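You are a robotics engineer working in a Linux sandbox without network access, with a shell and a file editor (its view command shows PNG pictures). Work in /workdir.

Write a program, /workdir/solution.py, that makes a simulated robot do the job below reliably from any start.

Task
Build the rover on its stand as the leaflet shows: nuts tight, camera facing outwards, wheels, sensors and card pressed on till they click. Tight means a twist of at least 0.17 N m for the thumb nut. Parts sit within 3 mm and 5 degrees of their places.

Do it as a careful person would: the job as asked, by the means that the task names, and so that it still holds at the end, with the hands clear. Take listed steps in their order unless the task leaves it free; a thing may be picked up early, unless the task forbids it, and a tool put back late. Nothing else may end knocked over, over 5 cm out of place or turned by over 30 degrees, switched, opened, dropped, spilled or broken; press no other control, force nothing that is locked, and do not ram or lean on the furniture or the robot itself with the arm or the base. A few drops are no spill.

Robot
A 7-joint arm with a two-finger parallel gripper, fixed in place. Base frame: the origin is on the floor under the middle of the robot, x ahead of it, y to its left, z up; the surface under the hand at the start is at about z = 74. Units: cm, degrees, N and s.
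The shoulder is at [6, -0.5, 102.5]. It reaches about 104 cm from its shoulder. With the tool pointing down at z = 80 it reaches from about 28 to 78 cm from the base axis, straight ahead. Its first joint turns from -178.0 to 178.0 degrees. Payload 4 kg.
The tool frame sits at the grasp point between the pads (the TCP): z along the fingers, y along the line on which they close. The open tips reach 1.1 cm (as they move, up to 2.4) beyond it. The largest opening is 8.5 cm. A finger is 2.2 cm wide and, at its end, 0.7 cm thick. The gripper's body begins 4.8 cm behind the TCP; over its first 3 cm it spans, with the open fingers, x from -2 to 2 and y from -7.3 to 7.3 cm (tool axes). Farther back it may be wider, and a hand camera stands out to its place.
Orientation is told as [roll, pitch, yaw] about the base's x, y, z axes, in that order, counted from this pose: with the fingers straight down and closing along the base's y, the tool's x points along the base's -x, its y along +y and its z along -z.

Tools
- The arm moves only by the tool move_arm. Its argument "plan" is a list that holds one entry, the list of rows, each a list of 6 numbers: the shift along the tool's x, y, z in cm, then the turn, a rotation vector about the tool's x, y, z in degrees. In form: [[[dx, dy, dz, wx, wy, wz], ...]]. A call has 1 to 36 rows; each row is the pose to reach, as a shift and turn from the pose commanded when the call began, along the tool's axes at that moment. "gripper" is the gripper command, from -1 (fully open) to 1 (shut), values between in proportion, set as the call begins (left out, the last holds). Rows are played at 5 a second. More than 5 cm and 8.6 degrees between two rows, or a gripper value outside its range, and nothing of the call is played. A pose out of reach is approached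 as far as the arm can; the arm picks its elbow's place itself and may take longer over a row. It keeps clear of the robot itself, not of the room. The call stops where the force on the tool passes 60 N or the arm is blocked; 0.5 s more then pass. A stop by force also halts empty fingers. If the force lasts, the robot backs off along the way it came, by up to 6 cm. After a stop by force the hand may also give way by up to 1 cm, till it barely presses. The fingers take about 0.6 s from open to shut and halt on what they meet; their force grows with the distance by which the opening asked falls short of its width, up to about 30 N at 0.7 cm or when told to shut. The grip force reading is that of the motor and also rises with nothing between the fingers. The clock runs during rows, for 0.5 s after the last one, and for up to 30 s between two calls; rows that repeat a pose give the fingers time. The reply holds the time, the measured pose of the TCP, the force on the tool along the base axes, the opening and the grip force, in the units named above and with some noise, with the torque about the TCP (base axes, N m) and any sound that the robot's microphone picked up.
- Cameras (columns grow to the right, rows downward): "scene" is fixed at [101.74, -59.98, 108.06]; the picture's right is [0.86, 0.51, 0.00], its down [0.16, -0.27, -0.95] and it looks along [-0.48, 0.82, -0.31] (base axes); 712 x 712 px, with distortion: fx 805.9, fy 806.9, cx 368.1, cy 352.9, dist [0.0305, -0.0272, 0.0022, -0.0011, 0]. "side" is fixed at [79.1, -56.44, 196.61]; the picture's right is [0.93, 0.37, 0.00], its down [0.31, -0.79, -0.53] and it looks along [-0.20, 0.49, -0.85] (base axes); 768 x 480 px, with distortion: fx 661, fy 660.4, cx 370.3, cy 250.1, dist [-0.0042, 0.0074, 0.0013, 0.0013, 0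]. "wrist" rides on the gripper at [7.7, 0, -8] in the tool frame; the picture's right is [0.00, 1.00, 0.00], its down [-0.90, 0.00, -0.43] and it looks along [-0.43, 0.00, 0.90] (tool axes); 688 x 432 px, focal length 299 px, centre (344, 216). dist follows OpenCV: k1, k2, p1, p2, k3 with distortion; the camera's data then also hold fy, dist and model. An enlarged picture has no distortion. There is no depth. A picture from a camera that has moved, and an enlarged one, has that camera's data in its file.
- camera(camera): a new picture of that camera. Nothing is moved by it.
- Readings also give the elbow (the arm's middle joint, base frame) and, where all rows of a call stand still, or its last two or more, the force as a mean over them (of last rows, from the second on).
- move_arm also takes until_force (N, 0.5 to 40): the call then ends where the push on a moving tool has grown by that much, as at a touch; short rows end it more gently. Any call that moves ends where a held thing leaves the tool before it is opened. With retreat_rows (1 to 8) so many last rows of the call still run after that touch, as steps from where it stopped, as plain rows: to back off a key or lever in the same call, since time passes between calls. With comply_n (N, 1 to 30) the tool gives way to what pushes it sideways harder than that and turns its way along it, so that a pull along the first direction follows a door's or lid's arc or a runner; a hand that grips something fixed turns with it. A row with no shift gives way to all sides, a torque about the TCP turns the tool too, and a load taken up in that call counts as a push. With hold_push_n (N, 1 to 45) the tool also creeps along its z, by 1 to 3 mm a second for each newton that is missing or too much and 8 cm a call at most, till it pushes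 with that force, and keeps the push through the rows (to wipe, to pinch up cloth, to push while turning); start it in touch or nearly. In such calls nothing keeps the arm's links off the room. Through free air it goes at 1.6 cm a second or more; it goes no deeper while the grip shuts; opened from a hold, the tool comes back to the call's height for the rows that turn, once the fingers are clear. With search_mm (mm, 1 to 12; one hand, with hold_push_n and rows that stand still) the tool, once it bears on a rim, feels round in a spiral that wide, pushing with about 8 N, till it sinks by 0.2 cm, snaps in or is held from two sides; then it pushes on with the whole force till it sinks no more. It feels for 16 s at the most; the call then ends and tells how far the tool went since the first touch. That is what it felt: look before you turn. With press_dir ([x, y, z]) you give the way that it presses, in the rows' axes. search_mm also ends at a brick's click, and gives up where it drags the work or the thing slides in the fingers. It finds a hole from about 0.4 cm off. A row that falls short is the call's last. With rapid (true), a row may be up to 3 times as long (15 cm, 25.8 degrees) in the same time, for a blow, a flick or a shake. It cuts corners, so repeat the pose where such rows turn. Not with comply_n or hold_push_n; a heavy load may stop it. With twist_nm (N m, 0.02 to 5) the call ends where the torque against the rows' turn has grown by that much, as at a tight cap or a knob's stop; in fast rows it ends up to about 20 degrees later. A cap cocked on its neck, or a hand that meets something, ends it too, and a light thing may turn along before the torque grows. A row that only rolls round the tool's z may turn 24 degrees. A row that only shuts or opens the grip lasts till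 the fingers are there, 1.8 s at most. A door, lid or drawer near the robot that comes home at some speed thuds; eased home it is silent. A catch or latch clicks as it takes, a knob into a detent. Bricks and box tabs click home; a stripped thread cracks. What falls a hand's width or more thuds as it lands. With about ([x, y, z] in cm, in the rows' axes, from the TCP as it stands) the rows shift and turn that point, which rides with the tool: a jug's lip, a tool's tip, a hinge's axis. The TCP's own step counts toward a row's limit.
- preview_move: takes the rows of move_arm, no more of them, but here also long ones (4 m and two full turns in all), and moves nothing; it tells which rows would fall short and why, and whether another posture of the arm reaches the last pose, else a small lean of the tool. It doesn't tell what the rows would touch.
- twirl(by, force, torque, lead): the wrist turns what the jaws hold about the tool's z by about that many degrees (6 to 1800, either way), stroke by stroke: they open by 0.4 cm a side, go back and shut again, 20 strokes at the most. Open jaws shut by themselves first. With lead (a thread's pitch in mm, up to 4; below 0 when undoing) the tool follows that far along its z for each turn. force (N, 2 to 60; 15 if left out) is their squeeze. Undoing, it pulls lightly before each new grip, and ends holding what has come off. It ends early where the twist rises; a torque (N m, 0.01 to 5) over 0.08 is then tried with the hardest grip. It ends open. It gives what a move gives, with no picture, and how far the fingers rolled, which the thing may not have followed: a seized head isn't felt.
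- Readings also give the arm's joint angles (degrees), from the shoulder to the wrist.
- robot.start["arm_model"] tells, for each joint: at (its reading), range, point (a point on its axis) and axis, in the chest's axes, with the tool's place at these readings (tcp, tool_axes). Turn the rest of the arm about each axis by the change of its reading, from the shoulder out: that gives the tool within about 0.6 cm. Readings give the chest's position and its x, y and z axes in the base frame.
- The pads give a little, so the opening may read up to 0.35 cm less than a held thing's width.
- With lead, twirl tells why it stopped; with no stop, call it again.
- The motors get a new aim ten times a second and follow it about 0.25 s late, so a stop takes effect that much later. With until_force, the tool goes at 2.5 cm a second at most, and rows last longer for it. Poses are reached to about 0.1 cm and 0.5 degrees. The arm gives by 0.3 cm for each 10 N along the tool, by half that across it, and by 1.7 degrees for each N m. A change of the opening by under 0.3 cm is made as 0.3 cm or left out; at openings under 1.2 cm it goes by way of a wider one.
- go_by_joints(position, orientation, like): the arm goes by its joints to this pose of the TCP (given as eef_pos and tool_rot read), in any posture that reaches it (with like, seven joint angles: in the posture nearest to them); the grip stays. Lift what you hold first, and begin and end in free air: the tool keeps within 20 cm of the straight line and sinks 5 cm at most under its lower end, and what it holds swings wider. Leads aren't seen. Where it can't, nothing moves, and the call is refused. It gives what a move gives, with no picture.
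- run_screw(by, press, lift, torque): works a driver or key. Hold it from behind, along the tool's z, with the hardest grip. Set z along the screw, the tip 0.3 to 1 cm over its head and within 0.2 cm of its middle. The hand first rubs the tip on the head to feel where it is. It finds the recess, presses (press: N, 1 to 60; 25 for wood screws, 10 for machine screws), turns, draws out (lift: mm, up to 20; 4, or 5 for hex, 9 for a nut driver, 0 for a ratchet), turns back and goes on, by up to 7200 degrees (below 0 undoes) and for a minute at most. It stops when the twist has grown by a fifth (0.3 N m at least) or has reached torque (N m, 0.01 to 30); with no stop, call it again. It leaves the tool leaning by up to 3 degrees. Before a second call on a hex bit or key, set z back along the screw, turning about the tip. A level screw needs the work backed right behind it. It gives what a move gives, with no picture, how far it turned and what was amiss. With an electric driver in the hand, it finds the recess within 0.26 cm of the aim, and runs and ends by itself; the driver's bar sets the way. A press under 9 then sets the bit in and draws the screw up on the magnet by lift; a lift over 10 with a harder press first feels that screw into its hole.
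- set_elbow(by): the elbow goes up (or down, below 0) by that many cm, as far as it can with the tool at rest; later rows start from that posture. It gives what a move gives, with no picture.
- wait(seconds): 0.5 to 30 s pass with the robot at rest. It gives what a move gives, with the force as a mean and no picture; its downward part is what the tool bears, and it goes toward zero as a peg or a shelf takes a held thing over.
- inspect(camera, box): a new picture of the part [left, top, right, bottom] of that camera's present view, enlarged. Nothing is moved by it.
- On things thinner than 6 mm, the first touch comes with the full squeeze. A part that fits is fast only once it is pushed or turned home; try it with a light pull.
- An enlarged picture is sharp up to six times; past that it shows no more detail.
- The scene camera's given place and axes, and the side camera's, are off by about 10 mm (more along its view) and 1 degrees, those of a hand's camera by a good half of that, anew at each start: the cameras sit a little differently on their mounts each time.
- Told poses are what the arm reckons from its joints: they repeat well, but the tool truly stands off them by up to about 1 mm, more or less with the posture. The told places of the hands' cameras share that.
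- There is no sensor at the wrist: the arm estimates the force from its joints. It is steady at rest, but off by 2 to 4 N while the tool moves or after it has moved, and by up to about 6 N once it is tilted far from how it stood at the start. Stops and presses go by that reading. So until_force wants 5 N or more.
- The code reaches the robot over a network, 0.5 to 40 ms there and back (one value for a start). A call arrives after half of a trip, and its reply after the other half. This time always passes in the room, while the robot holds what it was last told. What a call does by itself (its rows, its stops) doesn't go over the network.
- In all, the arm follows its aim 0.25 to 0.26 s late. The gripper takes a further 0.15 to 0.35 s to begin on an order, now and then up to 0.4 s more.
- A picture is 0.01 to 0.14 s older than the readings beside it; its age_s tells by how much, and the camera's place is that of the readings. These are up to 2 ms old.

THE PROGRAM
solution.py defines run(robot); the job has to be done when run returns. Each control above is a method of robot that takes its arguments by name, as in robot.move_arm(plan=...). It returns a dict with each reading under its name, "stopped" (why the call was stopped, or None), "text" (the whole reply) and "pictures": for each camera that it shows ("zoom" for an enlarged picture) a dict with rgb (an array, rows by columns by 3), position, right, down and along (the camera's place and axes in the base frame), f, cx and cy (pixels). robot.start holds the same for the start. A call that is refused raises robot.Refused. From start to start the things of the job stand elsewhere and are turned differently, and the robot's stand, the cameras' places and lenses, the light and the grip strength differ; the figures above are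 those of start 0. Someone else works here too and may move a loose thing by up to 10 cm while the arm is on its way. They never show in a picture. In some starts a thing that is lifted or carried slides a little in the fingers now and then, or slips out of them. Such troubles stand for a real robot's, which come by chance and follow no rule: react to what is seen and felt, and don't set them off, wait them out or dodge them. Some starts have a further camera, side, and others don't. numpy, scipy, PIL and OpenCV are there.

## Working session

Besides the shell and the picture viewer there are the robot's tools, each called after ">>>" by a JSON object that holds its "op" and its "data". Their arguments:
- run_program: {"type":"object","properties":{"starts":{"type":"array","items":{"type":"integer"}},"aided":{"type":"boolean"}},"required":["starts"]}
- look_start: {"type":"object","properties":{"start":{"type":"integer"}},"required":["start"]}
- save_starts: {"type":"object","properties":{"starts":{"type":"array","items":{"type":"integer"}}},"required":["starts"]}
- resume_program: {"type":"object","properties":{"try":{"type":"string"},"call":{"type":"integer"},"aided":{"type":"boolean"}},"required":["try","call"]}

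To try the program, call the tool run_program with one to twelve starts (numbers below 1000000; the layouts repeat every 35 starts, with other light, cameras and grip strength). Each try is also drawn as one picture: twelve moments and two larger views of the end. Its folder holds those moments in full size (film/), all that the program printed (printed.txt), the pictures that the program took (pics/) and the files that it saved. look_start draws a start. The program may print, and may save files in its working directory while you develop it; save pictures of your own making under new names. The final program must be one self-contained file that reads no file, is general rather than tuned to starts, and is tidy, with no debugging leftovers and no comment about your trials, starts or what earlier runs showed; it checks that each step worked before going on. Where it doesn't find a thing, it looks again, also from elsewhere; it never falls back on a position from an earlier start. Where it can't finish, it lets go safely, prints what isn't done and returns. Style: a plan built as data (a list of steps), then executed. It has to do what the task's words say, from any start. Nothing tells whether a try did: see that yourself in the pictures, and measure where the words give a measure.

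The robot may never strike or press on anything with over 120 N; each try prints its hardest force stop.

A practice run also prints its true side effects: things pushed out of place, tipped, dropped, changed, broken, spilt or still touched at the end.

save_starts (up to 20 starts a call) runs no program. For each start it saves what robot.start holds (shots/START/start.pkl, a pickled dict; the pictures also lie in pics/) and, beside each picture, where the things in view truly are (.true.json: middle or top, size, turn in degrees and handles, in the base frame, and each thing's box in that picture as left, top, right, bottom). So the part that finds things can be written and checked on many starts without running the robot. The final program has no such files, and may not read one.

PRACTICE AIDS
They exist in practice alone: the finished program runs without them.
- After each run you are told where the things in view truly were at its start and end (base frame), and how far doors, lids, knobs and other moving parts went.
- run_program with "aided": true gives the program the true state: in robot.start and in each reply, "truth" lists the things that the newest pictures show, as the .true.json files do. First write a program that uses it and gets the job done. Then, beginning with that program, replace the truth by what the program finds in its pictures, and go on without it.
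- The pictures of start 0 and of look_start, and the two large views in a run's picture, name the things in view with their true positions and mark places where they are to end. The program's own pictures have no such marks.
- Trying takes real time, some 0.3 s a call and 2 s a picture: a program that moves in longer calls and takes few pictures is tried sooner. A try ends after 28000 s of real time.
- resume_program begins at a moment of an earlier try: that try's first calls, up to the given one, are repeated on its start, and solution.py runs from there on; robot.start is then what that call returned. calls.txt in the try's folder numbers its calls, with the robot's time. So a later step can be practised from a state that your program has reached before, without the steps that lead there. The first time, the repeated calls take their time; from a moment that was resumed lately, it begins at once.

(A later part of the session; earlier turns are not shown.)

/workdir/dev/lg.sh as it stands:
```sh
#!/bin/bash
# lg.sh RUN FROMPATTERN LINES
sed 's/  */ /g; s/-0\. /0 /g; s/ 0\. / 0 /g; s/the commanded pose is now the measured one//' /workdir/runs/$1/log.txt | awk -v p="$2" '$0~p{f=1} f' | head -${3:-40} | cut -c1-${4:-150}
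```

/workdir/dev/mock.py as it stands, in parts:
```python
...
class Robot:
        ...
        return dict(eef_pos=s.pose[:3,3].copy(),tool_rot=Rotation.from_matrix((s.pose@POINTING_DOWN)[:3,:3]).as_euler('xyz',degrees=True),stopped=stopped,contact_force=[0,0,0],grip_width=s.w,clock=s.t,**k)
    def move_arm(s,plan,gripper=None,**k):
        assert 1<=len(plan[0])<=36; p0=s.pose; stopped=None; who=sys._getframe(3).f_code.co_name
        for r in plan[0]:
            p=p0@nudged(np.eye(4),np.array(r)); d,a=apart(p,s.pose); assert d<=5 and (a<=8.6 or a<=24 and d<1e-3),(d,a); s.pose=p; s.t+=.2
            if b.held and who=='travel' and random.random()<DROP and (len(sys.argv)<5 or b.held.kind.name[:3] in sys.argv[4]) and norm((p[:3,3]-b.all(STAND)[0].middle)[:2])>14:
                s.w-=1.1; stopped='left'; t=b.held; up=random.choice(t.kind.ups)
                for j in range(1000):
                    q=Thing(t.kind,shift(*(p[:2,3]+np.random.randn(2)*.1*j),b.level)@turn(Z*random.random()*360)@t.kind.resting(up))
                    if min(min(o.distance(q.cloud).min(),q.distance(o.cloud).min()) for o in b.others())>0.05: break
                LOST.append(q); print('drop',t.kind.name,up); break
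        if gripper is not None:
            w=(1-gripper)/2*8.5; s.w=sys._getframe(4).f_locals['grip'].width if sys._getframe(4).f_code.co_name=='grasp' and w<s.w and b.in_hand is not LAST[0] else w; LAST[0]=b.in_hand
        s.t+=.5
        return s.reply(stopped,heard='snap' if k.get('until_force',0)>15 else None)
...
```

View /tmp/a.png

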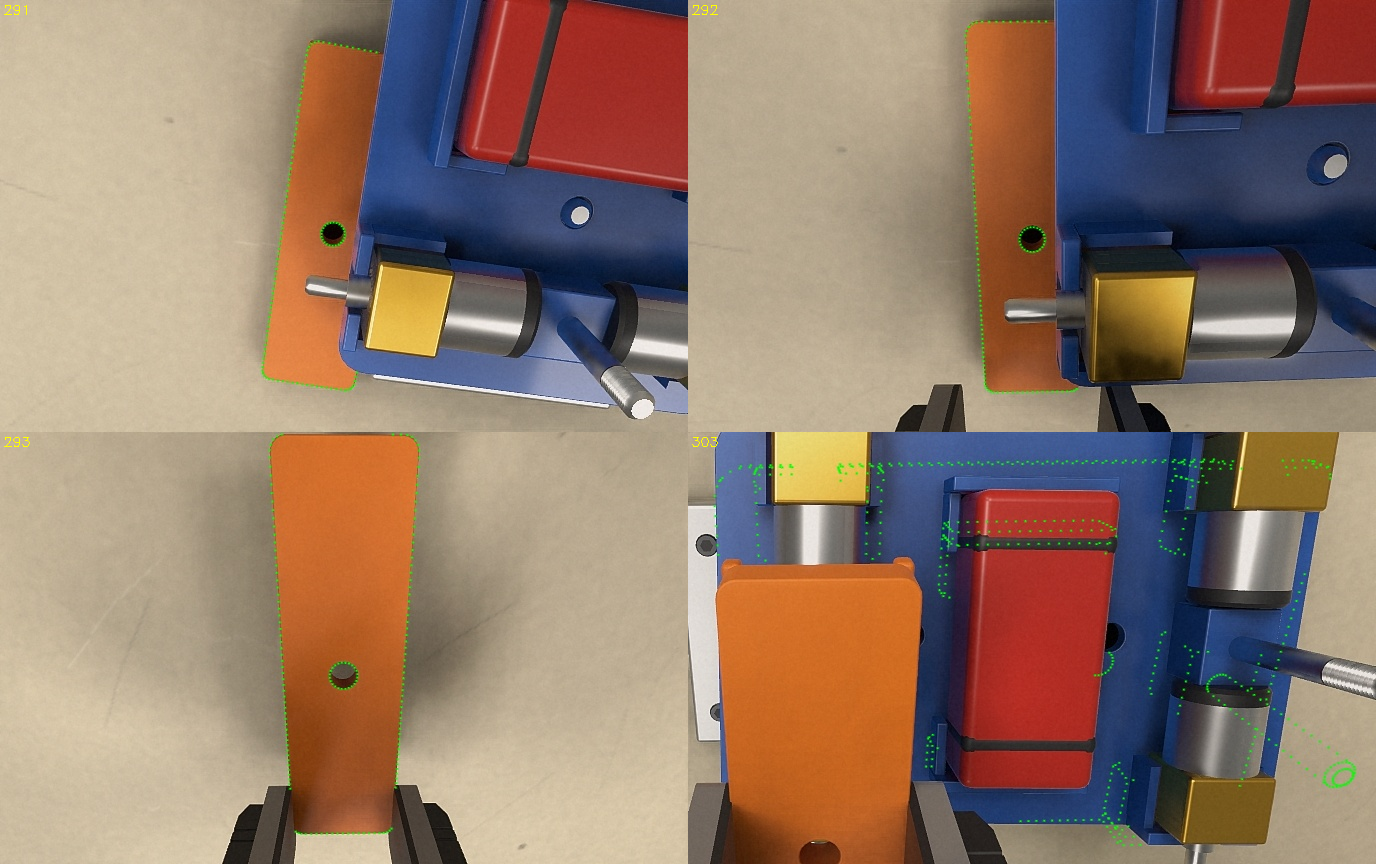

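```bash
cd /workdir; echo 114; dev/lg.sh 026_start114 "== 13 " 44; grep -n "travel" runs/026_start114/moves.txt | tail -22 | head -9 | sed "s/move_arm //; s/  */ /g; s/'//g" | cut -c1-260
```

```text
114
 == 13 camera in its socket, facing outwards 1071.0
 [149] examine camera p111 0.62 [ 0.03 -0.01 0 0 0 1.76]
 [150] grasp camera p112 0.31 [0 0 0 0 0 0.]
camera in its socket, facing outwards: the camera is not where it was
 recover 1078.1
 seek [] t 1078.1 cpu 0.0 p 112
 [155] review camera p113 0.00 [-0.01 -0.13 0 0 0 -5.85]
 seek [] t 1081.3 cpu 0.0 p 113
 [160] examine camera p115 0.52 [-0.05 -0.09 0 0. 0 -0.24]
 [161] grasp camera p116 0.51 [-0.07 -0.09 0 0 0 0.03]
 [162] check_grasp camera p117 0.22 [ 0.1 0 0. 0 0.05 0.3 ]
 [163] check_grasp camera p117 0.24 [ 0.41 -0.01 -0.27 0 1.22 -0.33]
 [164] check_grasp camera p117 0.26 [ 0.22 0 -0.28 0.17 -5.01 0.22]
 [165] check_grasp camera p117 0.26 [ -0.41 -0.01 0.07 0.3 -12.45 0.27]
 [166] check_grasp camera p117 0.23 [ 0.42 -0.03 -0.88 0.44 1.19 0.23]
 [167] check_grasp camera p117 0.23 [ 1.11 -0.03 -0.72 0.4 21.21 0.33]
 [168] check_grasp camera p117 0.12 [ 1.01 0.03 -1.09 -1.33 33.15 -1.86]
 [169] check_grasp camera p117 0.23 [ 0.98 -0.06 -0.36 -0.45 11.19 -0.2 ]
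 [170] check_grasp camera p117 0.14 [ 0.72 0.04 -0.57 0.96 1.11 0.45]
 [171] check_grasp camera p117 0.23 [ 0.09 -0.03 -0.03 0.39 -18.87 2.45]
 [172] check_grasp camera p117 0.24 [ 1. -0.01 -0.87 -0.01 1.25 -0.41]
 [173] check_grasp camera p117 0.28 [ 0.82 0.02 -0.88 -0.12 -5.36 -0.21]
 [174] check_grasp camera p117 0.26 [ 0.19 -0.01 -0.53 0.3 -12.39 0.32]
 [175] check_grasp camera p117 0.26 [-0.3 -0.01 -0.02 0.24 7.41 0.4 ]
 [176] check_grasp camera p117 0.24 [ 0.49 -0.01 -0.1 0.09 21.26 -0.43]
 [177] check_grasp camera p117 0.12 [ 1.58 -0.24 -2.35 -0.75 -15.13 2.79]
 [178] check_grasp camera p117 0.10 [ 1.07 0 -1.56 -2.02 -7.77 -1.92]
 [179] check_grasp camera p117 0.24 [ 0.41 0.01 -0.6 0.24 18.74 0.53]
 [180] check_grasp camera p117 0.11 [ 0.22 -0.25 -0.39 -1.02 -4.6 1.88]
camera in its socket, facing outwards: the camera can't be made out in the fingers
 recover 1104.4
 [181] check_grasp camera p118 0.25 [ 0.07 0 0 -0.01 0.03 0.64]
 [182] check_grasp camera p118 0.27 [ 0.12 -0.03 -0.16 -0.06 -3.27 2.09]
 [183] check_grasp camera p118 0.23 [ 0.18 -0.07 -0.35 0.31 -1.09 0.54]
 [184] check_grasp camera p118 0.26 [ -0.19 -0.04 -0.2 0.24 -10.65 1.6 ]
 [185] check_grasp camera p118 0.28 [ 0.2 -0.02 -0.85 -0.26 -3.31 0.74]
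 [186] check_grasp camera p118 0.27 [ 0.81 -0.03 -0.59 -0.42 16.74 2.08]
 [187] check_grasp camera p118 0.08 [ 0.19 0.02 -0.29 -0.59 19.6 -2.02]
 [188] check_grasp camera p118 0.12 [-0.16 0 0.24 -0.27 -4.09 -4.23]
 [189] check_grasp camera p118 0.16 [ 0.35 0.02 -0.06 0.1 -0.64 -6.33]
 [190] check_grasp camera p118 0.23 [ 0.75 -0.11 -1.04 -1.63 -32.77 1.34]
 [191] check_grasp camera p118 0.27 [ 0.72 -0.03 -0.75 -0.07 -3.2 2.15]
 [192] check_grasp camera p118 0.23 [ 0.63 0.02 -0.77 0.74 0.49 1.23]
 [193] check_grasp camera p118 0.27 [ 0.01 -0.03 -0.67 0.29 -23.11 2.13]
516:1141.8 travel {plan: 5} err [-0.02 0.07 0.07 -0.1 -0.19 0.35] F [-0.8, 0.0, 0.9] w 3.6 41.6 j [7, 39, -46, 95, -149, -59, -17] {}
527:1164.3 travel {plan: 20} err [ 0.15 0.06 0.1 0.11 -0.3 -0.09] F [1.8, 1.4, 1.7] w 4.5 0.0 j [-14, 72, -67, 42, -119, -89, 158] {}
530:1171.2 travel {plan: 14} err [-0.02 0.05 0.01 -0.11 0.17 -0. ] F [3.0, -1.4, -0.1] w 5.15 0.0 j [-19, 84, -71, 22, -140, -89, 91] {}
531:1172.3 travel {plan: 3} err [ 0.03 0.01 0.02 -0.1 0.08 0.05] F [2.2, -1.9, 0.1] w 5.15 0.0 j [-19, 85, -71, 22, -139, -88, 91] {}
536:1178.4 travel {plan: 1} err [-0.02 0.06 -0.03 0.19 -0.1 -0.02] F [1.7, 0.1, -0.6] w 4.4 42.2 j [-20, 84, -71, 24, -139, -88, 90] {}
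537:1183.7 travel {plan: 20} err [ 0.13 0.14 -0.01 -0.11 -0.04 -0.09] F [0.4, 3.0, 1.0] w 4.4 41.9 j [36, 60, -42, 67, -110, -97, 44] {}
538:1185.4 travel {plan: 6} err [ 0.13 0.12 -0. 0.03 -0.02 -0.14] F [2.3, 2.0, 1.3] w 4.4 41.6 j [55, 61, -32, 70, -108, -104, 38] {}
539:1186.7 travel {plan: 4} err [ 0.18 0.08 -0.05 0.1 0.05 -0.14] F [2.3, 3.7, 0.8] w 4.4 41.5 j [55, 63, -31, 71, -108, -103, 36] {}
546:1202.0 travel {plan: 15} err [-0.01 0.03 -0.13 0.38 0.34 0.08] F [-0.1, 0.9, 0.3] w 5.27 0.0 j [11, 68, -64, 50, -124, -86, 156] {}
```

```bash
cd /workdir; echo 116; dev/lg.sh 026_start116 "== 16 " 32; tail -16 runs/026_start116/moves.txt | head -9 | sed "s/move_arm //; s/  */ /g; s/'//g" | cut -c1-260
```

```text
116
 == 16 wheel on its shaft 1289.8
 [213] examine wheel p155 0.72 [-0.01 -0.01 0 0 0. 0 ]
 [214] grasp wheel p156 0.68 [0 -0.01 0 0 0. 0 ]
wheel on its shaft: the arm did not arrive: stopped in row 1: the held thing left the tool; 
 recover 1307.6
 seek [] t 1319.9 cpu 0.7 p 157
 [217] examine wheel p159 0.59 [0 0 0. 0 0 -0.]
 [218] grasp wheel p160 0.56 [-0.02 -0.03 0 0. 0 0 ]
 [219] check_grasp wheel p161 0.55 [ 0.02 0 0 -0.47 -0.04 0.47]
 push 5 [-0.01 0.02 0.05] 
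 put_down t 1353.9 cpu 0.2 p 161
 [221] examine wheel p163 0.45 [ 0.01 0.1 0.12 2.04 -0.02 -0.05]
 [222] grasp wheel p164 0.35 [0 0 0 0 0 -0.07]
wheel on its shaft: the arm did not arrive: stopped in row 10: the held thing left the tool; 
 recover 1372.0
 seek [] t 1379.0 cpu 0.4 p 165
 [224] examine wheel p167 0.55 [0 0.11 0.78 0.23 0.19 0 ]
wheel on its shaft: the arm did not arrive: None
 recover 1392.4
 seek [] t 1392.4 cpu 0.0 p 169
 [226] examine wheel p171 0.54 [ 0.02 0.01 0 -0.11 0.08 0 ]
wheel on its shaft: the arm did not arrive: None
 recover 1406.5
 seek [] t 1406.5 cpu 0.0 p 173
 [228] examine wheel p175 0.56 [ 0.01 0.02 0 -0.09 0.01 0 ]
wheel on its shaft: the arm did not arrive: None
 recover 1420.6
 seek [] t 1420.6 cpu 0.0 p 177
 [230] examine wheel p179 0.54 [ 0.01 0.01 0 -0.01 0 0 ]
wheel on its shaft: the arm did not arrive: None
 == None withdraw 1434.7
 [231] withdraw deck p182 0.34 [-0.02 0.08 0 0 0 0.45]
1396.8 grip {plan: 3, gripper: -1.0} err [ 0.04 0.06 0.08 0.13 -0.18 0.12] F [-1.9, -1.6, 0.7] w 8.52 0.0 j [18, 72, -96, 104, -109, -91, 118] {}
1400.3 travel {plan: 14} err [ 0.01 0.03 0.1 0.2 -0.22 0.01] F [-1.7, -1.8, 0.7] w 8.52 0.0 j [6, 72, -91, 94, -126, -76, 53] {}
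1403.7 travel {plan: 14} err [-0.04 0.02 0.11 0.35 -0.19 -0.17] F [-0.8, -1.8, 0.3] w 8.52 0.0 j [21, 72, -96, 96, -112, -97, 122] {}
1406.5 travel {plan: 14} err [ 0.1 -0.72 0. 8.47 1.77 -23.31] F [-2.6, -0.3, -0.2] w 8.52 0.2 j [35, 80, -103, 95, -98, -117, 176] {out of reach, approached as far as the arm can: row 10 (row 10: joint 6, 7 at its end (1 is at the shoulder); short by 0.1 cm an
1409.8 travel {plan: 11} err [ 0.06 0.02 0.07 -0.01 -0.22 -0.07] F [-2.0, -2.5, 0.5] w 8.52 0.1 j [18, 71, -96, 104, -109, -91, 118] {}
1410.9 grip {plan: 3, gripper: -1.0} err [ 0.04 0.03 0.05 -0.01 -0.22 -0.07] F [-2.1, -2.5, 0.5] w 8.52 0.0 j [18, 71, -96, 104, -109, -91, 118] {}
1414.5 travel {plan: 14} err [ 0.01 0.06 0.07 -0.15 -0.26 -0.08] F [-1.0, -2.2, -0.1] w 8.52 0.0 j [6, 72, -91, 94, -125, -76, 53] {}
1417.9 travel {plan: 14} err [ 0.03 0.02 0.08 -0.06 -0.31 -0.05] F [-0.7, -1.5, 1.0] w 8.52 0.2 j [22, 73, -96, 95, -112, -97, 122] {}
1420.6 travel {plan: 14} err [ 0.1 -0.66 -0.02 8.47 1.36 -23.2 ] F [-2.1, -0.6, 0.7] w 8.52 0.1 j [35, 80, -103, 95, -97, -117, 175] {out of reach, approached as far as the arm can: row 10 (row 10: joint 6, 7 at its end (1 is at the shoulder); short by 0.1 cm 
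```

```bash
cd /workdir; ls; wc -l src/*.py; cat src/10_geom.py src/20_models.py
```

```text
__pycache__
dev
pics
runs
shots
solution.py
src
start0
  222 src/10_geom.py
  331 src/20_models.py
  212 src/30_vision.py
  221 src/35_search.py
  153 src/40_arm.py
  205 src/50_bench.py
  253 src/60_hand.py
  264 src/70_steps.py
 1861 total
"""Builds the rover of the leaflet on its stand.

Parts are found by fitting solid models to pictures of the hand camera, which is
first calibrated against the stand. PLAN, at the end, lists the leaflet's steps.
Lengths are in cm and angles in degrees; a pose is a 4 x 4 matrix.
"""
import copy
import functools
import itertools
from dataclasses import dataclass, field

import cv2
import numpy as np
from scipy.spatial.transform import Rotation

X, Y, Z = np.eye(3)


# ---------------------------------------------------------------- poses

def shift(x=0.0, y=0.0, z=0.0):
    pose = np.eye(4)
    pose[:3, 3] = x, y, z
    return pose


def turn(vector):
    """The turn by a rotation vector."""
    pose = np.eye(4)
    pose[:3, :3] = cv2.Rodrigues(np.radians(np.asarray(vector, float)))[0]
    return pose


def inverse(pose):
    back = np.eye(4)
    back[:3, :3] = pose[:3, :3].T
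    back[:3, 3] = -pose[:3, 3] @ pose[:3, :3]
    return back


def carry(pose, points):
    """Points of the pose's frame, told in the outer frame."""
    return np.asarray(points) @ pose[:3, :3].T + pose[:3, 3]


def nudged(pose, step):
    """The pose shifted by step[:3] and turned on the spot by step[3:], in the outer axes."""
    moved = turn(step[3:]) @ pose
    moved[:3, 3] = pose[:3, 3] + step[:3]
    return moved


def step_between(first, second):
    """The step for which nudged(first, step) is second."""
    spin = Rotation.from_matrix(second[:3, :3] @ first[:3, :3].T).as_rotvec(degrees=True)
    return np.r_[second[:3, 3] - first[:3, 3], spin]


def apart(first, second):
    """Distance and angle between two poses."""
    step = step_between(first, second)
    return norm(step[:3]), norm(step[3:])


def nearest(poses, pose):
    """The one of the poses that is turned least from the pose."""
    return min(poses, key=lambda other: apart(other, pose)[1])


def norm(vector):
    return float(np.linalg.norm(vector))


def unit(vectors):
    return vectors / (np.linalg.norm(vectors, axis=-1, keepdims=True) + 1e-12)


def heading(vector):
    return float(np.degrees(np.arctan2(vector[1], vector[0])))


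def angle_between(first, second):
    return float(np.degrees(np.arccos(np.clip(unit(first) @ unit(second), -1, 1))))


def swing(first, second):
    """The rotation vector that takes one direction to another by the shortest way."""
    axis = np.cross(first, second)
    return (unit(axis) if norm(axis) > 1e-9 else X) * angle_between(first, second)


def wrapped(angle):
    return (angle + 180) % 360 - 180


# ---------------------------------------------------------------- solid models

def circle(radius, x=0.0, y=0.0):
    angles = np.linspace(0, 2 * np.pi, 48 if radius > 0.6 else 24, endpoint=False)
    return np.c_[x + radius * np.cos(angles), y + radius * np.sin(angles)]


def oblong(half_x, half_y, x=0.0, y=0.0, corner=0.0):
    signs = np.array([(1, 1), (-1, 1), (-1, -1), (1, -1)])
    middles = signs * (half_x - corner, half_y - corner) + (x, y)
    if not corner:
        return middles
    angles = np.radians(np.arange(4)[:, None] * 90 + np.linspace(0, 90, 6))
    return (middles[:, None] + corner * np.stack([np.cos(angles), np.sin(angles)], -1)).reshape(-1, 2)


ALONG_X = turn(unit(np.ones(3)) * 120)  # outlines in (y, z), drawn out along x
ALONG_Y = turn(X * 90)  # outlines in (x, z), drawn out along -y


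class Shape:
    """Convex pieces, with sample points on their edges and on their coloured faces."""

    def __init__(self, spacing):
        self.spacing = spacing
        self.edges = np.zeros((0, 14))  # point, tangent, two face normals, smooth, weight
        self.faces = np.zeros((0, 7))  # point, normal, colour
        self.planes = np.zeros((0, 4))  # normal, offset
        self.first_planes = []
        self.pieces = []  # the corners of each

    def _add_edges(self, starts, ends, normals, others, weight, contour=True):
        rows = []
        for start, end, normal, other in zip(starts, ends, normals, others):
            length = norm(end - start)
            count = max(1, round(length / self.spacing + 0.013))
            smooth = contour and normal @ other > 0.9
            share = weight * min(1.0, 2 * length / self.spacing)
            rows += [np.r_[start + (end - start) * (k + 0.5) / count, (end - start) / length,
                           normal, other, smooth, share] for k in range(count)]
        if weight:
            self.edges = np.vstack([self.edges, rows])

    def _add_faces(self, polygons, normals, colour):
        triangles = [(p[0], p[k], p[k + 1], normal) for p, normal in zip(polygons, normals)
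                     for k in range(1, len(p) - 1)]
        a, b, c, normal = np.array(triangles).transpose(1, 0, 2)
        areas = np.cumsum(np.linalg.norm(np.cross(b - a, c - a), axis=1) / 2)
        count = max(4, int(areas[-1] / (1.7 * self.spacing) ** 2))
        pick = np.searchsorted(areas, (np.arange(count) + 0.5) * areas[-1] / count)
        spread = (0.5 + np.arange(count)[:, None] * (0.754878, 0.569840)) % 1
        spread = np.where(spread.sum(1, keepdims=True) > 1, 1 - spread, spread)
        points = a[pick] + spread[:, :1] * (b - a)[pick] + spread[:, 1:] * (c - a)[pick]
        self.faces = np.vstack([self.faces, np.c_[points, normal[pick], np.full(count, colour)]])

    def prism(self, outline, low, high, colour, frame=np.eye(4), top=None, weights=(1, 1, 1)):
        """Adds a piece; weights tell how far its lower, side and upper edges are to be trusted."""
        top = outline if top is None else top
        lower = carry(frame, np.c_[outline, np.full(len(outline), low)])
        upper = carry(frame, np.c_[top, np.full(len(top), high)])
        lower_next, upper_next = np.roll(lower, -1, 0), np.roll(upper, -1, 0)
        sides = unit(np.cross(lower_next - lower, upper - lower))
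        sides *= np.sign(((lower - lower.mean(0)) * sides).sum(1))[:, None]
        up = np.tile(frame[:3, 2], (len(lower), 1))
        self._add_edges(lower, lower_next, sides, -up, weights[0])
        self._add_edges(lower, upper, sides, np.roll(sides, 1, 0), weights[1])
        self._add_edges(upper, upper_next, sides, up, weights[2])
        self._add_faces([lower, upper, *np.stack([lower, lower_next, upper_next, upper], 1)],
                        [-up[0], up[0], *sides], colour)
        kept = slice(None, None, 2 if len(lower) > 24 else 1)
        normals = np.vstack([sides[kept], -up[0], up[0]])
        anchors = np.vstack([lower[kept], lower[0], upper[0]])
        self.first_planes.append(len(self.planes))
        self.planes = np.vstack([self.planes, np.c_[normals, (normals * anchors).sum(1)]])
        self.pieces.append(np.vstack([lower[kept], upper[kept]]))
        return self

    def mark(self, outline, level, frame=np.eye(4), facing=1, weight=1.0):
        """Adds the border of a hole or a patch on a flat face."""
        points = carry(frame, np.c_[outline, np.full(len(outline), level)])
        normals = np.tile(facing * frame[:3, 2], (len(points), 1))
        self._add_edges(points, np.roll(points, -1, 0), normals, normals, weight, contour=False)
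        return self

    def corners(self):
        return np.vstack(self.pieces)

    def middle(self):
        return (self.corners.min(0) + self.corners.max(0)) / 2

    def radius(self):
        return float(np.linalg.norm(self.corners - self.middle, axis=1).max())

    def cloud(self):
        """Points spread over its surface."""
        points = np.vstack([self.corners, self.edges[:, :3], self.faces[:, :3]])
        return points[np.unique(np.round(points / 0.45), axis=0, return_index=True)[1]]

    def distance(self, points):
        """How far the points are outside, at the least; below zero inside."""
        heights = points @ self.planes[:, :3].T - self.planes[:, 3]
        return np.maximum.reduceat(heights, self.first_planes, axis=1).min(1)

    def hides(self, points, eye, margin=-0.03):
        """Which points are out of the eye's sight, with the shape grown by the margin."""
        heights = (points @ self.planes[:, :3].T - self.planes[:, 3] - margin).astype(np.float32)
        rates = ((eye - points) @ self.planes[:, :3].T + 1e-9).astype(np.float32)
        crossings = -heights / rates
        enter = np.maximum.reduceat(np.where(rates < 0, crossings, 0), self.first_planes, axis=1)
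        leave = np.minimum.reduceat(np.where(rates > 0, crossings, 1), self.first_planes, axis=1)
        return (np.maximum(enter, 0) < np.minimum(leave, 1)).any(1)


def gap(shape, pose, cloud, most=2.0):
    """The least distance from the posed shape to the cloud's points."""
    points = carry(inverse(pose), cloud)
    points = points[((points > shape.corners.min(0) - most) & (points < shape.corners.max(0) + most)).all(1)]
    return min(most, shape.distance(points).min()) if len(points) else most


def lowest(shape, pose, up=Z):
    return float((carry(pose, shape.corners) @ up).min())


# ---------------------------------------------------------------- the kit

BLUE, RED, ORANGE, YELLOW, GREEN, DARK, PALE, STEEL, WOOD, TABLE, SHEEN = range(11)
BOTH = (-1, 1)
POST_X, POST_TOP = 5.2, 6.4  # the chassis' threaded posts
CAMERA_X, SLOT_Y = 8.6, -3.8  # the deck's small socket and its card slot
SPACER_HEIGHT = 1.82
SHADED_FOOT = (0.25, 1, 1)
PAD = 1.1  # half of a finger's width


def between(x0, x1, y0, y1):
    return oblong(abs(x1 - x0) / 2, abs(y1 - y0) / 2, (x0 + x1) / 2, (y0 + y1) / 2)


def spins(count):
    return [turn(Z * 360 * k / count) for k in range(count)]


def flips(height):
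    return [np.eye(4), shift(z=height) @ turn(X * 180)]


def stand_shape():
    shape = Shape(0.25).prism(oblong(9.1, 3.97), 0, 0.6, STEEL, weights=(0.1, 1, 1))
    shape.prism(oblong(6.965, 2.97), 0.6, 2.98, STEEL, weights=SHADED_FOOT)
    for end in BOTH:
        shape.prism(circle(0.345, end * 2.7), 2.98, 3.45, STEEL, weights=SHADED_FOOT)
        shape.mark(circle(0.23, end * 2.7), 3.61, weight=3)
        for side in BOTH:
            shape.mark(circle(0.337, end * 8.31, side * 2.8), 0.64)
    return shape


def leaflet_shape():
    board = np.array([(0, 0), (0.3, 0), (14.3, 27.4), (14, 27.5)])
    shape = Shape(0.8).prism(board, -21.1, 21.1, PALE, ALONG_Y)
    for panel in ((0.9, 9.7, -20.2, 20.2), (9.7, 18.5, -20.2, 0), (0.9, 18.5, 10.1, 20.2)):
        shape.mark(between(*panel), 0.02, turn(Y * -63.02), weight=0.5)
    return shape


def rest_shape():
    shape = Shape(0.22).prism(between(-6.72, 6.72, -2.39, 2.39), 0, 0.47, WOOD, weights=SHADED_FOOT)
    for x, outer, inner in ((-4.33, 1.49, 0.94), (1.68, 1.09, 0.6)):
        shape.prism(circle(outer, x), 0.47, 1.77, WOOD, weights=SHADED_FOOT).mark(circle(inner, x), 1.77)
    return shape.prism(oblong(0.5, 2, 5.6), 0.47, 1.58, WOOD, weights=SHADED_FOOT)


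def chassis_shape():
    shape = Shape(0.25).prism(oblong(7.8, 5.4, corner=0.8), 0, 0.4, BLUE, weights=SHADED_FOOT)
    for end in BOTH:
        x = end * POST_X
        shape.mark(circle(0.39, end * 2.7), 0.4, weight=2)
        shape.prism(oblong(0.89, 0.94, x), 0.4, 1.98, BLUE)
        shape.prism(circle(0.3, x), 1.98, POST_TOP - 0.1, STEEL).mark(circle(0.2, x), POST_TOP, weight=3)
        shape.prism(between(-1.98, 1.98, end * 3.68, end * 3.99), 0.4, 1.58, BLUE)
        for side in BOTH:
            shape.prism(between(end * 1.72, end * 1.99, side * 2.23, side * 3.68), 0.4, 1.17, BLUE)
            for wall in BOTH:
                shape.prism(between(x + wall * 1.16, x + wall * 1.49, side * 3.31, side * 5.08), 0.4, 1.35, BLUE)
                shape.prism(between(x + wall * 0.5, x + wall * 1.49, side * 5.08, side * 5.39), 0.4, 1.68, BLUE)
    return shape


def deck_shape():
    shape = Shape(0.22).prism(oblong(8.6, 4.6, 1.4, corner=0.8), 0, 0.4, PALE, weights=SHADED_FOOT)
    for end in BOTH:
        shape.mark(circle(0.35, end * POST_X), 0.4, weight=2)
    for x, outer, inner in ((0, 1.48, 0.92), (CAMERA_X, 1.08, 0.62)):
        shape.prism(circle(outer, x), 0.4, 1.6, DARK).mark(circle(inner, x), 1.6)
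    return shape.prism(oblong(2.58, 0.45, 0, SLOT_Y), 0.4, 1.3, PALE).mark(oblong(2.26, 0.2, 0, SLOT_Y), 1.3)


def battery_shape():
    shape = Shape(0.15).prism(oblong(3.555, 1.62, corner=0.2), 0.15, 2.1, RED, weights=SHADED_FOOT)
    for end in BOTH:
        shape.prism(oblong(0.13, 1.625, end * 2.41), 0.01, 2.2, STEEL)
    return shape


def motor_shape():
    shape = Shape(0.1).prism(oblong(0.88, 1.08), 0.04, 2.14, YELLOW)
    for radius, start, end, colour in ((1.1, -3.06, -2.72, DARK), (1.1, -2.72, -0.88, STEEL),
                                       (0.4, 0.88, 1.44, STEEL), (0.25, 1.44, 2.44, STEEL)):
        shape.prism(circle(radius, 0, 1.11), start, end, colour, ALONG_X, weights=(0.7, 1, 0.7))
    return shape


def clamp_shape():
    shape = Shape(0.15).prism(oblong(4.8, 1.45, corner=0.3), 0.44, 1.235, ORANGE)
    shape.mark(circle(0.335), 1.25, weight=2).mark(circle(0.4), 0.43, facing=-1)
    for end, side in itertools.product(BOTH, BOTH):
        shape.prism(between(end * 3.32, end * 4.8, side * 1.17, side * 1.43), 0, 0.44, ORANGE, weights=(0.5, 1, 0))
    return shape


def spacer_shape():
    shape = Shape(0.08).prism(circle(0.91), 0.05, 1.77, PALE)
    shape.faces[abs(shape.faces[:, 5]) < 0.5, 6] = SHEEN  # its wall mirrors what is near
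    for face in flips(SPACER_HEIGHT):
        shape.mark(circle(0.878), 1.83, face).mark(circle(0.397), 1.83, face).mark(circle(0.337), 1.76, face)
    return shape


def nut_shape():
    shape = Shape(0.08).prism(circle(0.89), 0, 0.53, YELLOW, weights=(0.5, 0.5, 0.5))
    shape.prism(circle(1.225), 0.53, 1.29, YELLOW)
    return shape.mark(circle(0.33), 1.29, weight=2).mark(circle(0.33), 0, facing=-1, weight=2)


def camera_shape():
    shape = Shape(0.1).prism(oblong(0.895, 1.79, corner=0.25), 1.3, 3.13, PALE)
    return shape.prism(circle(0.48), 0, 1.3, DARK).prism(circle(0.74, 0, 2.21), 0.895, 1.41, DARK, ALONG_X)


def lidar_shape():
    shape = Shape(0.12)
    for radius, low, high in ((0.79, 0, 1.08), (2.2, 1.08, 2.37), (2.01, 3.37, 3.88)):
        shape.prism(circle(radius), low, high, DARK)
    shape.mark(circle(2.1), 2.38).prism(circle(1.91), 2.37, 3.37, DARK, weights=(1, 1, 0))
    return shape.prism(circle(2.01), 3.88, 4.08, DARK, top=circle(1.82), weights=(0, 0, 1))


def card_shape():
    """It lies on one of its two shields, with the contacts towards x."""
    shape = Shape(0.1).prism(oblong(2.1, 2.2), 0.43, 0.65, GREEN)
    shield = between(-1.8, 0.3, -1.5, 1.5)
    shape.prism(shield, 0.65, 1.07, STEEL, weights=(0.3, 0.3, 1)).prism(shield, 0, 0.43, STEEL, weights=(1, 0.3, 0.3))
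    for level, facing in ((0.65, 1), (0.43, -1)):
        for y in np.linspace(-1.8, 1.8, 10):
            shape.mark(oblong(0.31, 0.13, 1.7, y), level, facing=facing, weight=0.3)
        for y in (-1.2, 0, 1.2):
            shape.mark(oblong(0.23, 0.31, 0.63, y), level + 0.04 * facing, facing=facing, weight=0.3)
    contacts = [(1.7, y, 0.54 + 0.11 * side, 0, 0, side, YELLOW) for y in np.linspace(-1.8, 1.8, 10) for side in BOTH]
    shape.faces = np.vstack([shape.faces[shape.faces[:, 0] < 1.3], contacts])
    return shape


def wheel_shape():
    """Its bore is in the underside."""
    shape = Shape(0.15).prism(circle(2.8), 0.2, 1.6, DARK)
    shape.prism(circle(1.99), 0.02, 1.78, YELLOW, weights=(1.5, 0, 1.5))
    return shape.mark(circle(1.8), 1.76).mark(circle(0.66), 1.81).mark(circle(0.33), 0, facing=-1)


def rover_shape():
    """About the room that the finished rover takes, in the stand's frame."""
    return Shape(0.4).prism(oblong(8, 6.6), 3, 6.5, BLUE).prism(oblong(10, 4.6), 8.2, 11, PALE)


def tip_reach(opening):
    """How far the finger tips stand beyond the TCP: they swing on links."""
    return float(np.sqrt(5.715 ** 2 - (opening / 2 - 0.55) ** 2) - 3.275)


def with_wrist(shape):
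    """Adds the hand's camera and the wrist, in the tool's frame."""
    shape.prism(between(-5.6, 9.9, -1.8, 1.8), -13, -7.4, DARK).prism(between(0, 7.9, -5, 5), -16.5, -13, DARK)
    return shape.prism(circle(4)[::4], -13, -9, DARK).prism(circle(5)[::4], -36, -13, DARK)


@functools.cache
def hand_shape(opening, whole=True):
    """The hand in the tool's frame; if not whole, only what stands in its own camera's sight."""
    shape, inner, tip = Shape(4), opening / 2, tip_reach(opening)
    links = np.array([(inner, tip - 3.8), (inner + 1.4, tip - 3.8), (inner + 3.1, tip - 4.7),
                      (6.1 + 0.3 * inner, -6), (6.1 + 0.17 * inner, -9.5), (-0.1, -9.5)])
    for side in (np.eye(4), turn(Z * 180)):
        shape.prism(between(-PAD, PAD, inner, inner + 0.75), tip - 3.8, tip, DARK, side)
        shape.prism(between(-1.4, 1.4, inner + 0.3, inner + 3.1), tip - 4.9, tip - 0.55, DARK, side,
                    top=between(-0.8, 0.8, inner + 0.3, inner + 1.33))
        shape.prism(links, -2, 2, DARK, side @ ALONG_X)
    shape.prism(oblong(3.8, 4), -9, -6.5, DARK, top=oblong(2, 4))
    return with_wrist(shape) if whole else shape


WRIST = with_wrist(Shape(4))


@dataclass
class Grip:
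    tool: np.ndarray  # the tool's pose in the part's frame
    width: float
    head_on: bool = False  # whether the hand comes along its fingers, not from above

    def way_out(self, tool):
        """The direction in which the open hand leaves."""
        return -tool[:3, 2] if self.head_on else unit(Z - tool[2, 1] * tool[:3, 1])


def grips(point, closing, width, down=-Z, leans=(0, 15, 30, 45)):
    """Grips on the line through the point, leaning about the closing axis, with the pads reaching down to it."""
    upright, found = np.eye(4), []
    upright[:3] = np.c_[np.cross(closing, down), closing, down, point]
    for lean, flip in itertools.product(sorted({side * lean for lean in leans for side in BOTH}), spins(2)):
        pivot = PAD * (np.cos(np.radians(lean)) + abs(np.sin(np.radians(lean))))
        tool = upright @ shift(z=-pivot) @ turn(Y * lean) @ shift(z=PAD - tip_reach(width)) @ flip
        found.append(Grip(tool, width))
    return found


@dataclass(eq=False)
class Kind:
    name: str
    shape: Shape
    colour: int  # the colour to look for first
    count: int = 1
    symmetries: list = field(default_factory=lambda: spins(1))
    ups: tuple = (Z,)  # its directions that may point up when it rests; the usual one first
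    grips: list = field(default_factory=list)
    pinches: list = field(default_factory=list)  # (point, closing axis, width) of all places where it can be held

    def alike(self, pose):
        """The poses in which it looks the same."""
        return [pose @ symmetry for symmetry in self.symmetries]

    def resting(self, up):
        """Its pose on a level surface, with its middle over the origin."""
        pose = turn(swing(up, Z))
        return shift(*-carry(pose, self.shape.middle)[:2], -carry(pose, self.shape.corners)[:, 2].min()) @ pose

    def directions_like(self, directions):
        return np.vstack([np.array(directions) @ symmetry[:3, :3] for symmetry in self.symmetries])

    def is_resting(self, pose):
        """Whether it lies in one of its usual ways on the level zero."""
        return lowest(self.shape, pose) < 0.15 and (self.directions_like(self.ups) @ pose[2, :3]).max() > 0.987

    def aspects(self):
        """Directions, some 20 degrees apart, from which it looks different."""
        chosen = [Z]
        for direction in unit(np.array([at for at in itertools.product(range(-6, 7), repeat=3) if any(at)])):
            if (self.directions_like(chosen) @ direction).max() < 0.94:
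                chosen.append(direction)
        return chosen

    def makeshifts(self):
        """Grips from all sides, the deepest first, that are good for putting it down somewhere else."""
        ups = self.directions_like(self.ups)
        found = [Grip(shift(*point) @ turn(swing(Y, closing)) @ turn(Y * angle)
                      @ shift(aside, 0, depth - tip_reach(width)) @ flip, width, head_on=True)
                 for depth, aside, (point, closing, width), angle, flip
                 in itertools.product((0.8, 0.25), (0, -0.75, 0.75), self.pinches, range(0, 360, 15), spins(2))]
        return [grip for grip in found if (ups @ grip.tool[:3, 2]).min() < -0.49
                and gap(hand_shape(round(grip.width + 0.8, 1)), grip.tool, self.shape.cloud) > 0.2]


STEEP = (0, 30, 45, 55)
STAND = Kind("stand", stand_shape(), STEEL, 1, spins(2))
LEAFLET = Kind("leaflet", leaflet_shape(), PALE)
REST = Kind("wooden rest", rest_shape(), WOOD)
ROVER = Kind("rover", rover_shape(), BLUE)
CHASSIS = Kind(
    "chassis", chassis_shape(), BLUE, 1, spins(2), (Z,), grips((0, 0, 0.6), Y, 8.0, leans=(0, 15)),
    [((0, 0, 1.3), Y, 8.0), ((POST_X, 0, 1.5), X, 1.8), ((POST_X, 0, 1.5), Y, 1.9)])
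DECK = Kind(
    "deck", deck_shape(), PALE, 1, spins(1), (Z,),
    [grip for yaw in (-50, 0, 50, 90) for grip in grips((0, 0, 0.55), turn(Z * yaw)[:3, 1], 2.96)],
    [((x, 0, 1.35), spin[:3, 0], width) for x, width in ((0, 2.96), (CAMERA_X, 2.16)) for spin in spins(12)[:6]])
BATTERY = Kind(
    "battery", battery_shape(), RED, 1, [a @ b for a in spins(2) for b in flips(2.2)], (Z, Y, X),
    grips((0, 0, 1.35), X, 7.2) + grips((0, 0, 1.1), Y, 3.3) + grips((0, -0.8, 1.1), X, 7.2, -Y, STEEP)
    + grips((0.5, 0, 1.1), Y, 3.3, -X, STEEP),
    [((0, 0, 1.1), Y, 3.3), ((0, 0, 1.1), X, 7.2), ((0, 0.7, 1.1), Z, 2.0), ((2.5, 0, 1.1), Y, 3.3)])
MOTOR = Kind(
    "motor", motor_shape(), YELLOW, 4, [shift(z=1.1) @ turn(X * 90 * k) @ shift(z=-1.1) for k in range(4)], (Z, X),
    grips((-0.3, 0, 1.15), Y, 2.2) + grips((-0.9, 0, 1.6), Y, 2.2, -X),
    [((0, 0, 1.3), Y, 2.2), ((-0.3, 0, 1.1), X, 5.5)]
    + [((-2.2, 0, 1.1), turn(X * roll)[:3, 1], 2.2) for roll in (0, 30, 60)])
CLAMP = Kind(
    "clamp", clamp_shape(), ORANGE, 2, spins(2), (Z, -Z, Y, X),
    grips((0, 0, 0.25), Y, 2.9) + grips((0, 0, 1.05), Y, 2.9, Z) + grips((0, 0.2, 0.8), Z, 0.8, -Y)
    + grips((3.4, 0, 0.25), Y, 2.9, leans=(45,)) + grips((3.4, 0, 1.05), Y, 2.9, Z, leans=(45,)),
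    [((x, 0, 0.95), Y, 2.9) for x in (0, 2, 3.6)] + [((2.2, 0.6, 0.84), Z, 0.8), ((2.2, -0.6, 0.84), Z, 0.8)])
SPACER = Kind(
    "spacer", spacer_shape(), PALE, 2, [a @ b for a in spins(24) for b in flips(SPACER_HEIGHT)], (Z, X),
    grips((0, 0, 0.45), Y, 1.8) + grips((-0.76, 0, 1.7), Y, 1.8, -X, STEEP),
    [((0, 0, 1.1), Y, 1.8), ((0, 0, 0.91), Z, 1.8)])
NUT = Kind(
    "thumb nut", nut_shape(), YELLOW, 2, spins(24), (Z, -Z, X),
    grips((0, 0, 0.3), Y, 2.5) + grips((0, 0, 1.15), Y, 2.5, Z, STEEP)
    + grips((-1.1, 0, 1.7), Y, 2.5, -X, STEEP),
    [((0, 0, 0.9), Y, 2.5), ((0, 0, 0.65), Z, 1.3)])
CAMERA = Kind(
    "camera", camera_shape(), PALE, 1, spins(1), (Z, X, -X, Y, -Y, -Z),
    grips((0, 0, 1.55), Y, 3.6) + grips((0, 0, 2.9), Y, 3.6, Z, STEEP)
    + [grip for side in BOTH for grip in grips((-0.7 * side, 0, 2.2), Y, 3.6, -side * X, STEEP)
       + grips((0, -0.8 * side, 2.2), X, 1.8, side * Y, STEEP)],
    [((0, 0, 2.3), Y, 3.6), ((0.25, 0, 2.3), X, 2.3)])
LIDAR = Kind(
    "lidar", lidar_shape(), DARK, 1, spins(24), (Z, unit(X - 0.12 * Z), -Z),
    grips((0, 0, 1.2), Y, 4.4) + grips((-1.2, 0, 2.1), Y, 4.4, -X, STEEP) + grips((0, 0, 3), Y, 4.4, Z, STEEP),
    [((0, 0, 1.9), Y, 4.4)])
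CARD = Kind(
    "card", card_shape(), GREEN, 1, flips(1.08), (Z,), grips((-0.9, 0, 0.12), Y, 4.4, leans=STEEP),
    [((x, 0, 0.54), Y, 4.4) for x in (0, -1.3, 1.3)] + [((0, y, 0.54), X, 4.2) for y in (0, 1.3)])
WHEEL = Kind(
    "wheel", wheel_shape(), YELLOW, 4, spins(24), (Z, -Z, X),
    grips((0, 0, 0.2), Y, 5.6, leans=STEEP) + grips((0, 0, 1.6), Y, 5.6, Z, STEEP)
    + grips((-1.3, 0, 1.6), Y, 5.6, -X, STEEP),
    [((0, 0, 0.9), Y, 5.6), ((1.6, 0, 0.9), Z, 1.8)])
KINDS = [STAND, CHASSIS, DECK, CLAMP, BATTERY, WHEEL, REST, CARD, MOTOR, LIDAR, NUT, CAMERA, SPACER]


@dataclass(eq=False)
class Thing:
    kind: Kind
    pose: np.ndarray
    fitted: bool = False

    @property
    def shape(self):
        return self.kind.shape

    @property
    def middle(self):
        return carry(self.pose, self.shape.middle)

    @property
    def cloud(self):
        return carry(self.pose, self.shape.cloud)

    def distance(self, points):
        return self.shape.distance(carry(inverse(self.pose), points))

    def hides(self, points, eye):
        return self.shape.hides(carry(inverse(self.pose), points), carry(inverse(self.pose), eye))
```

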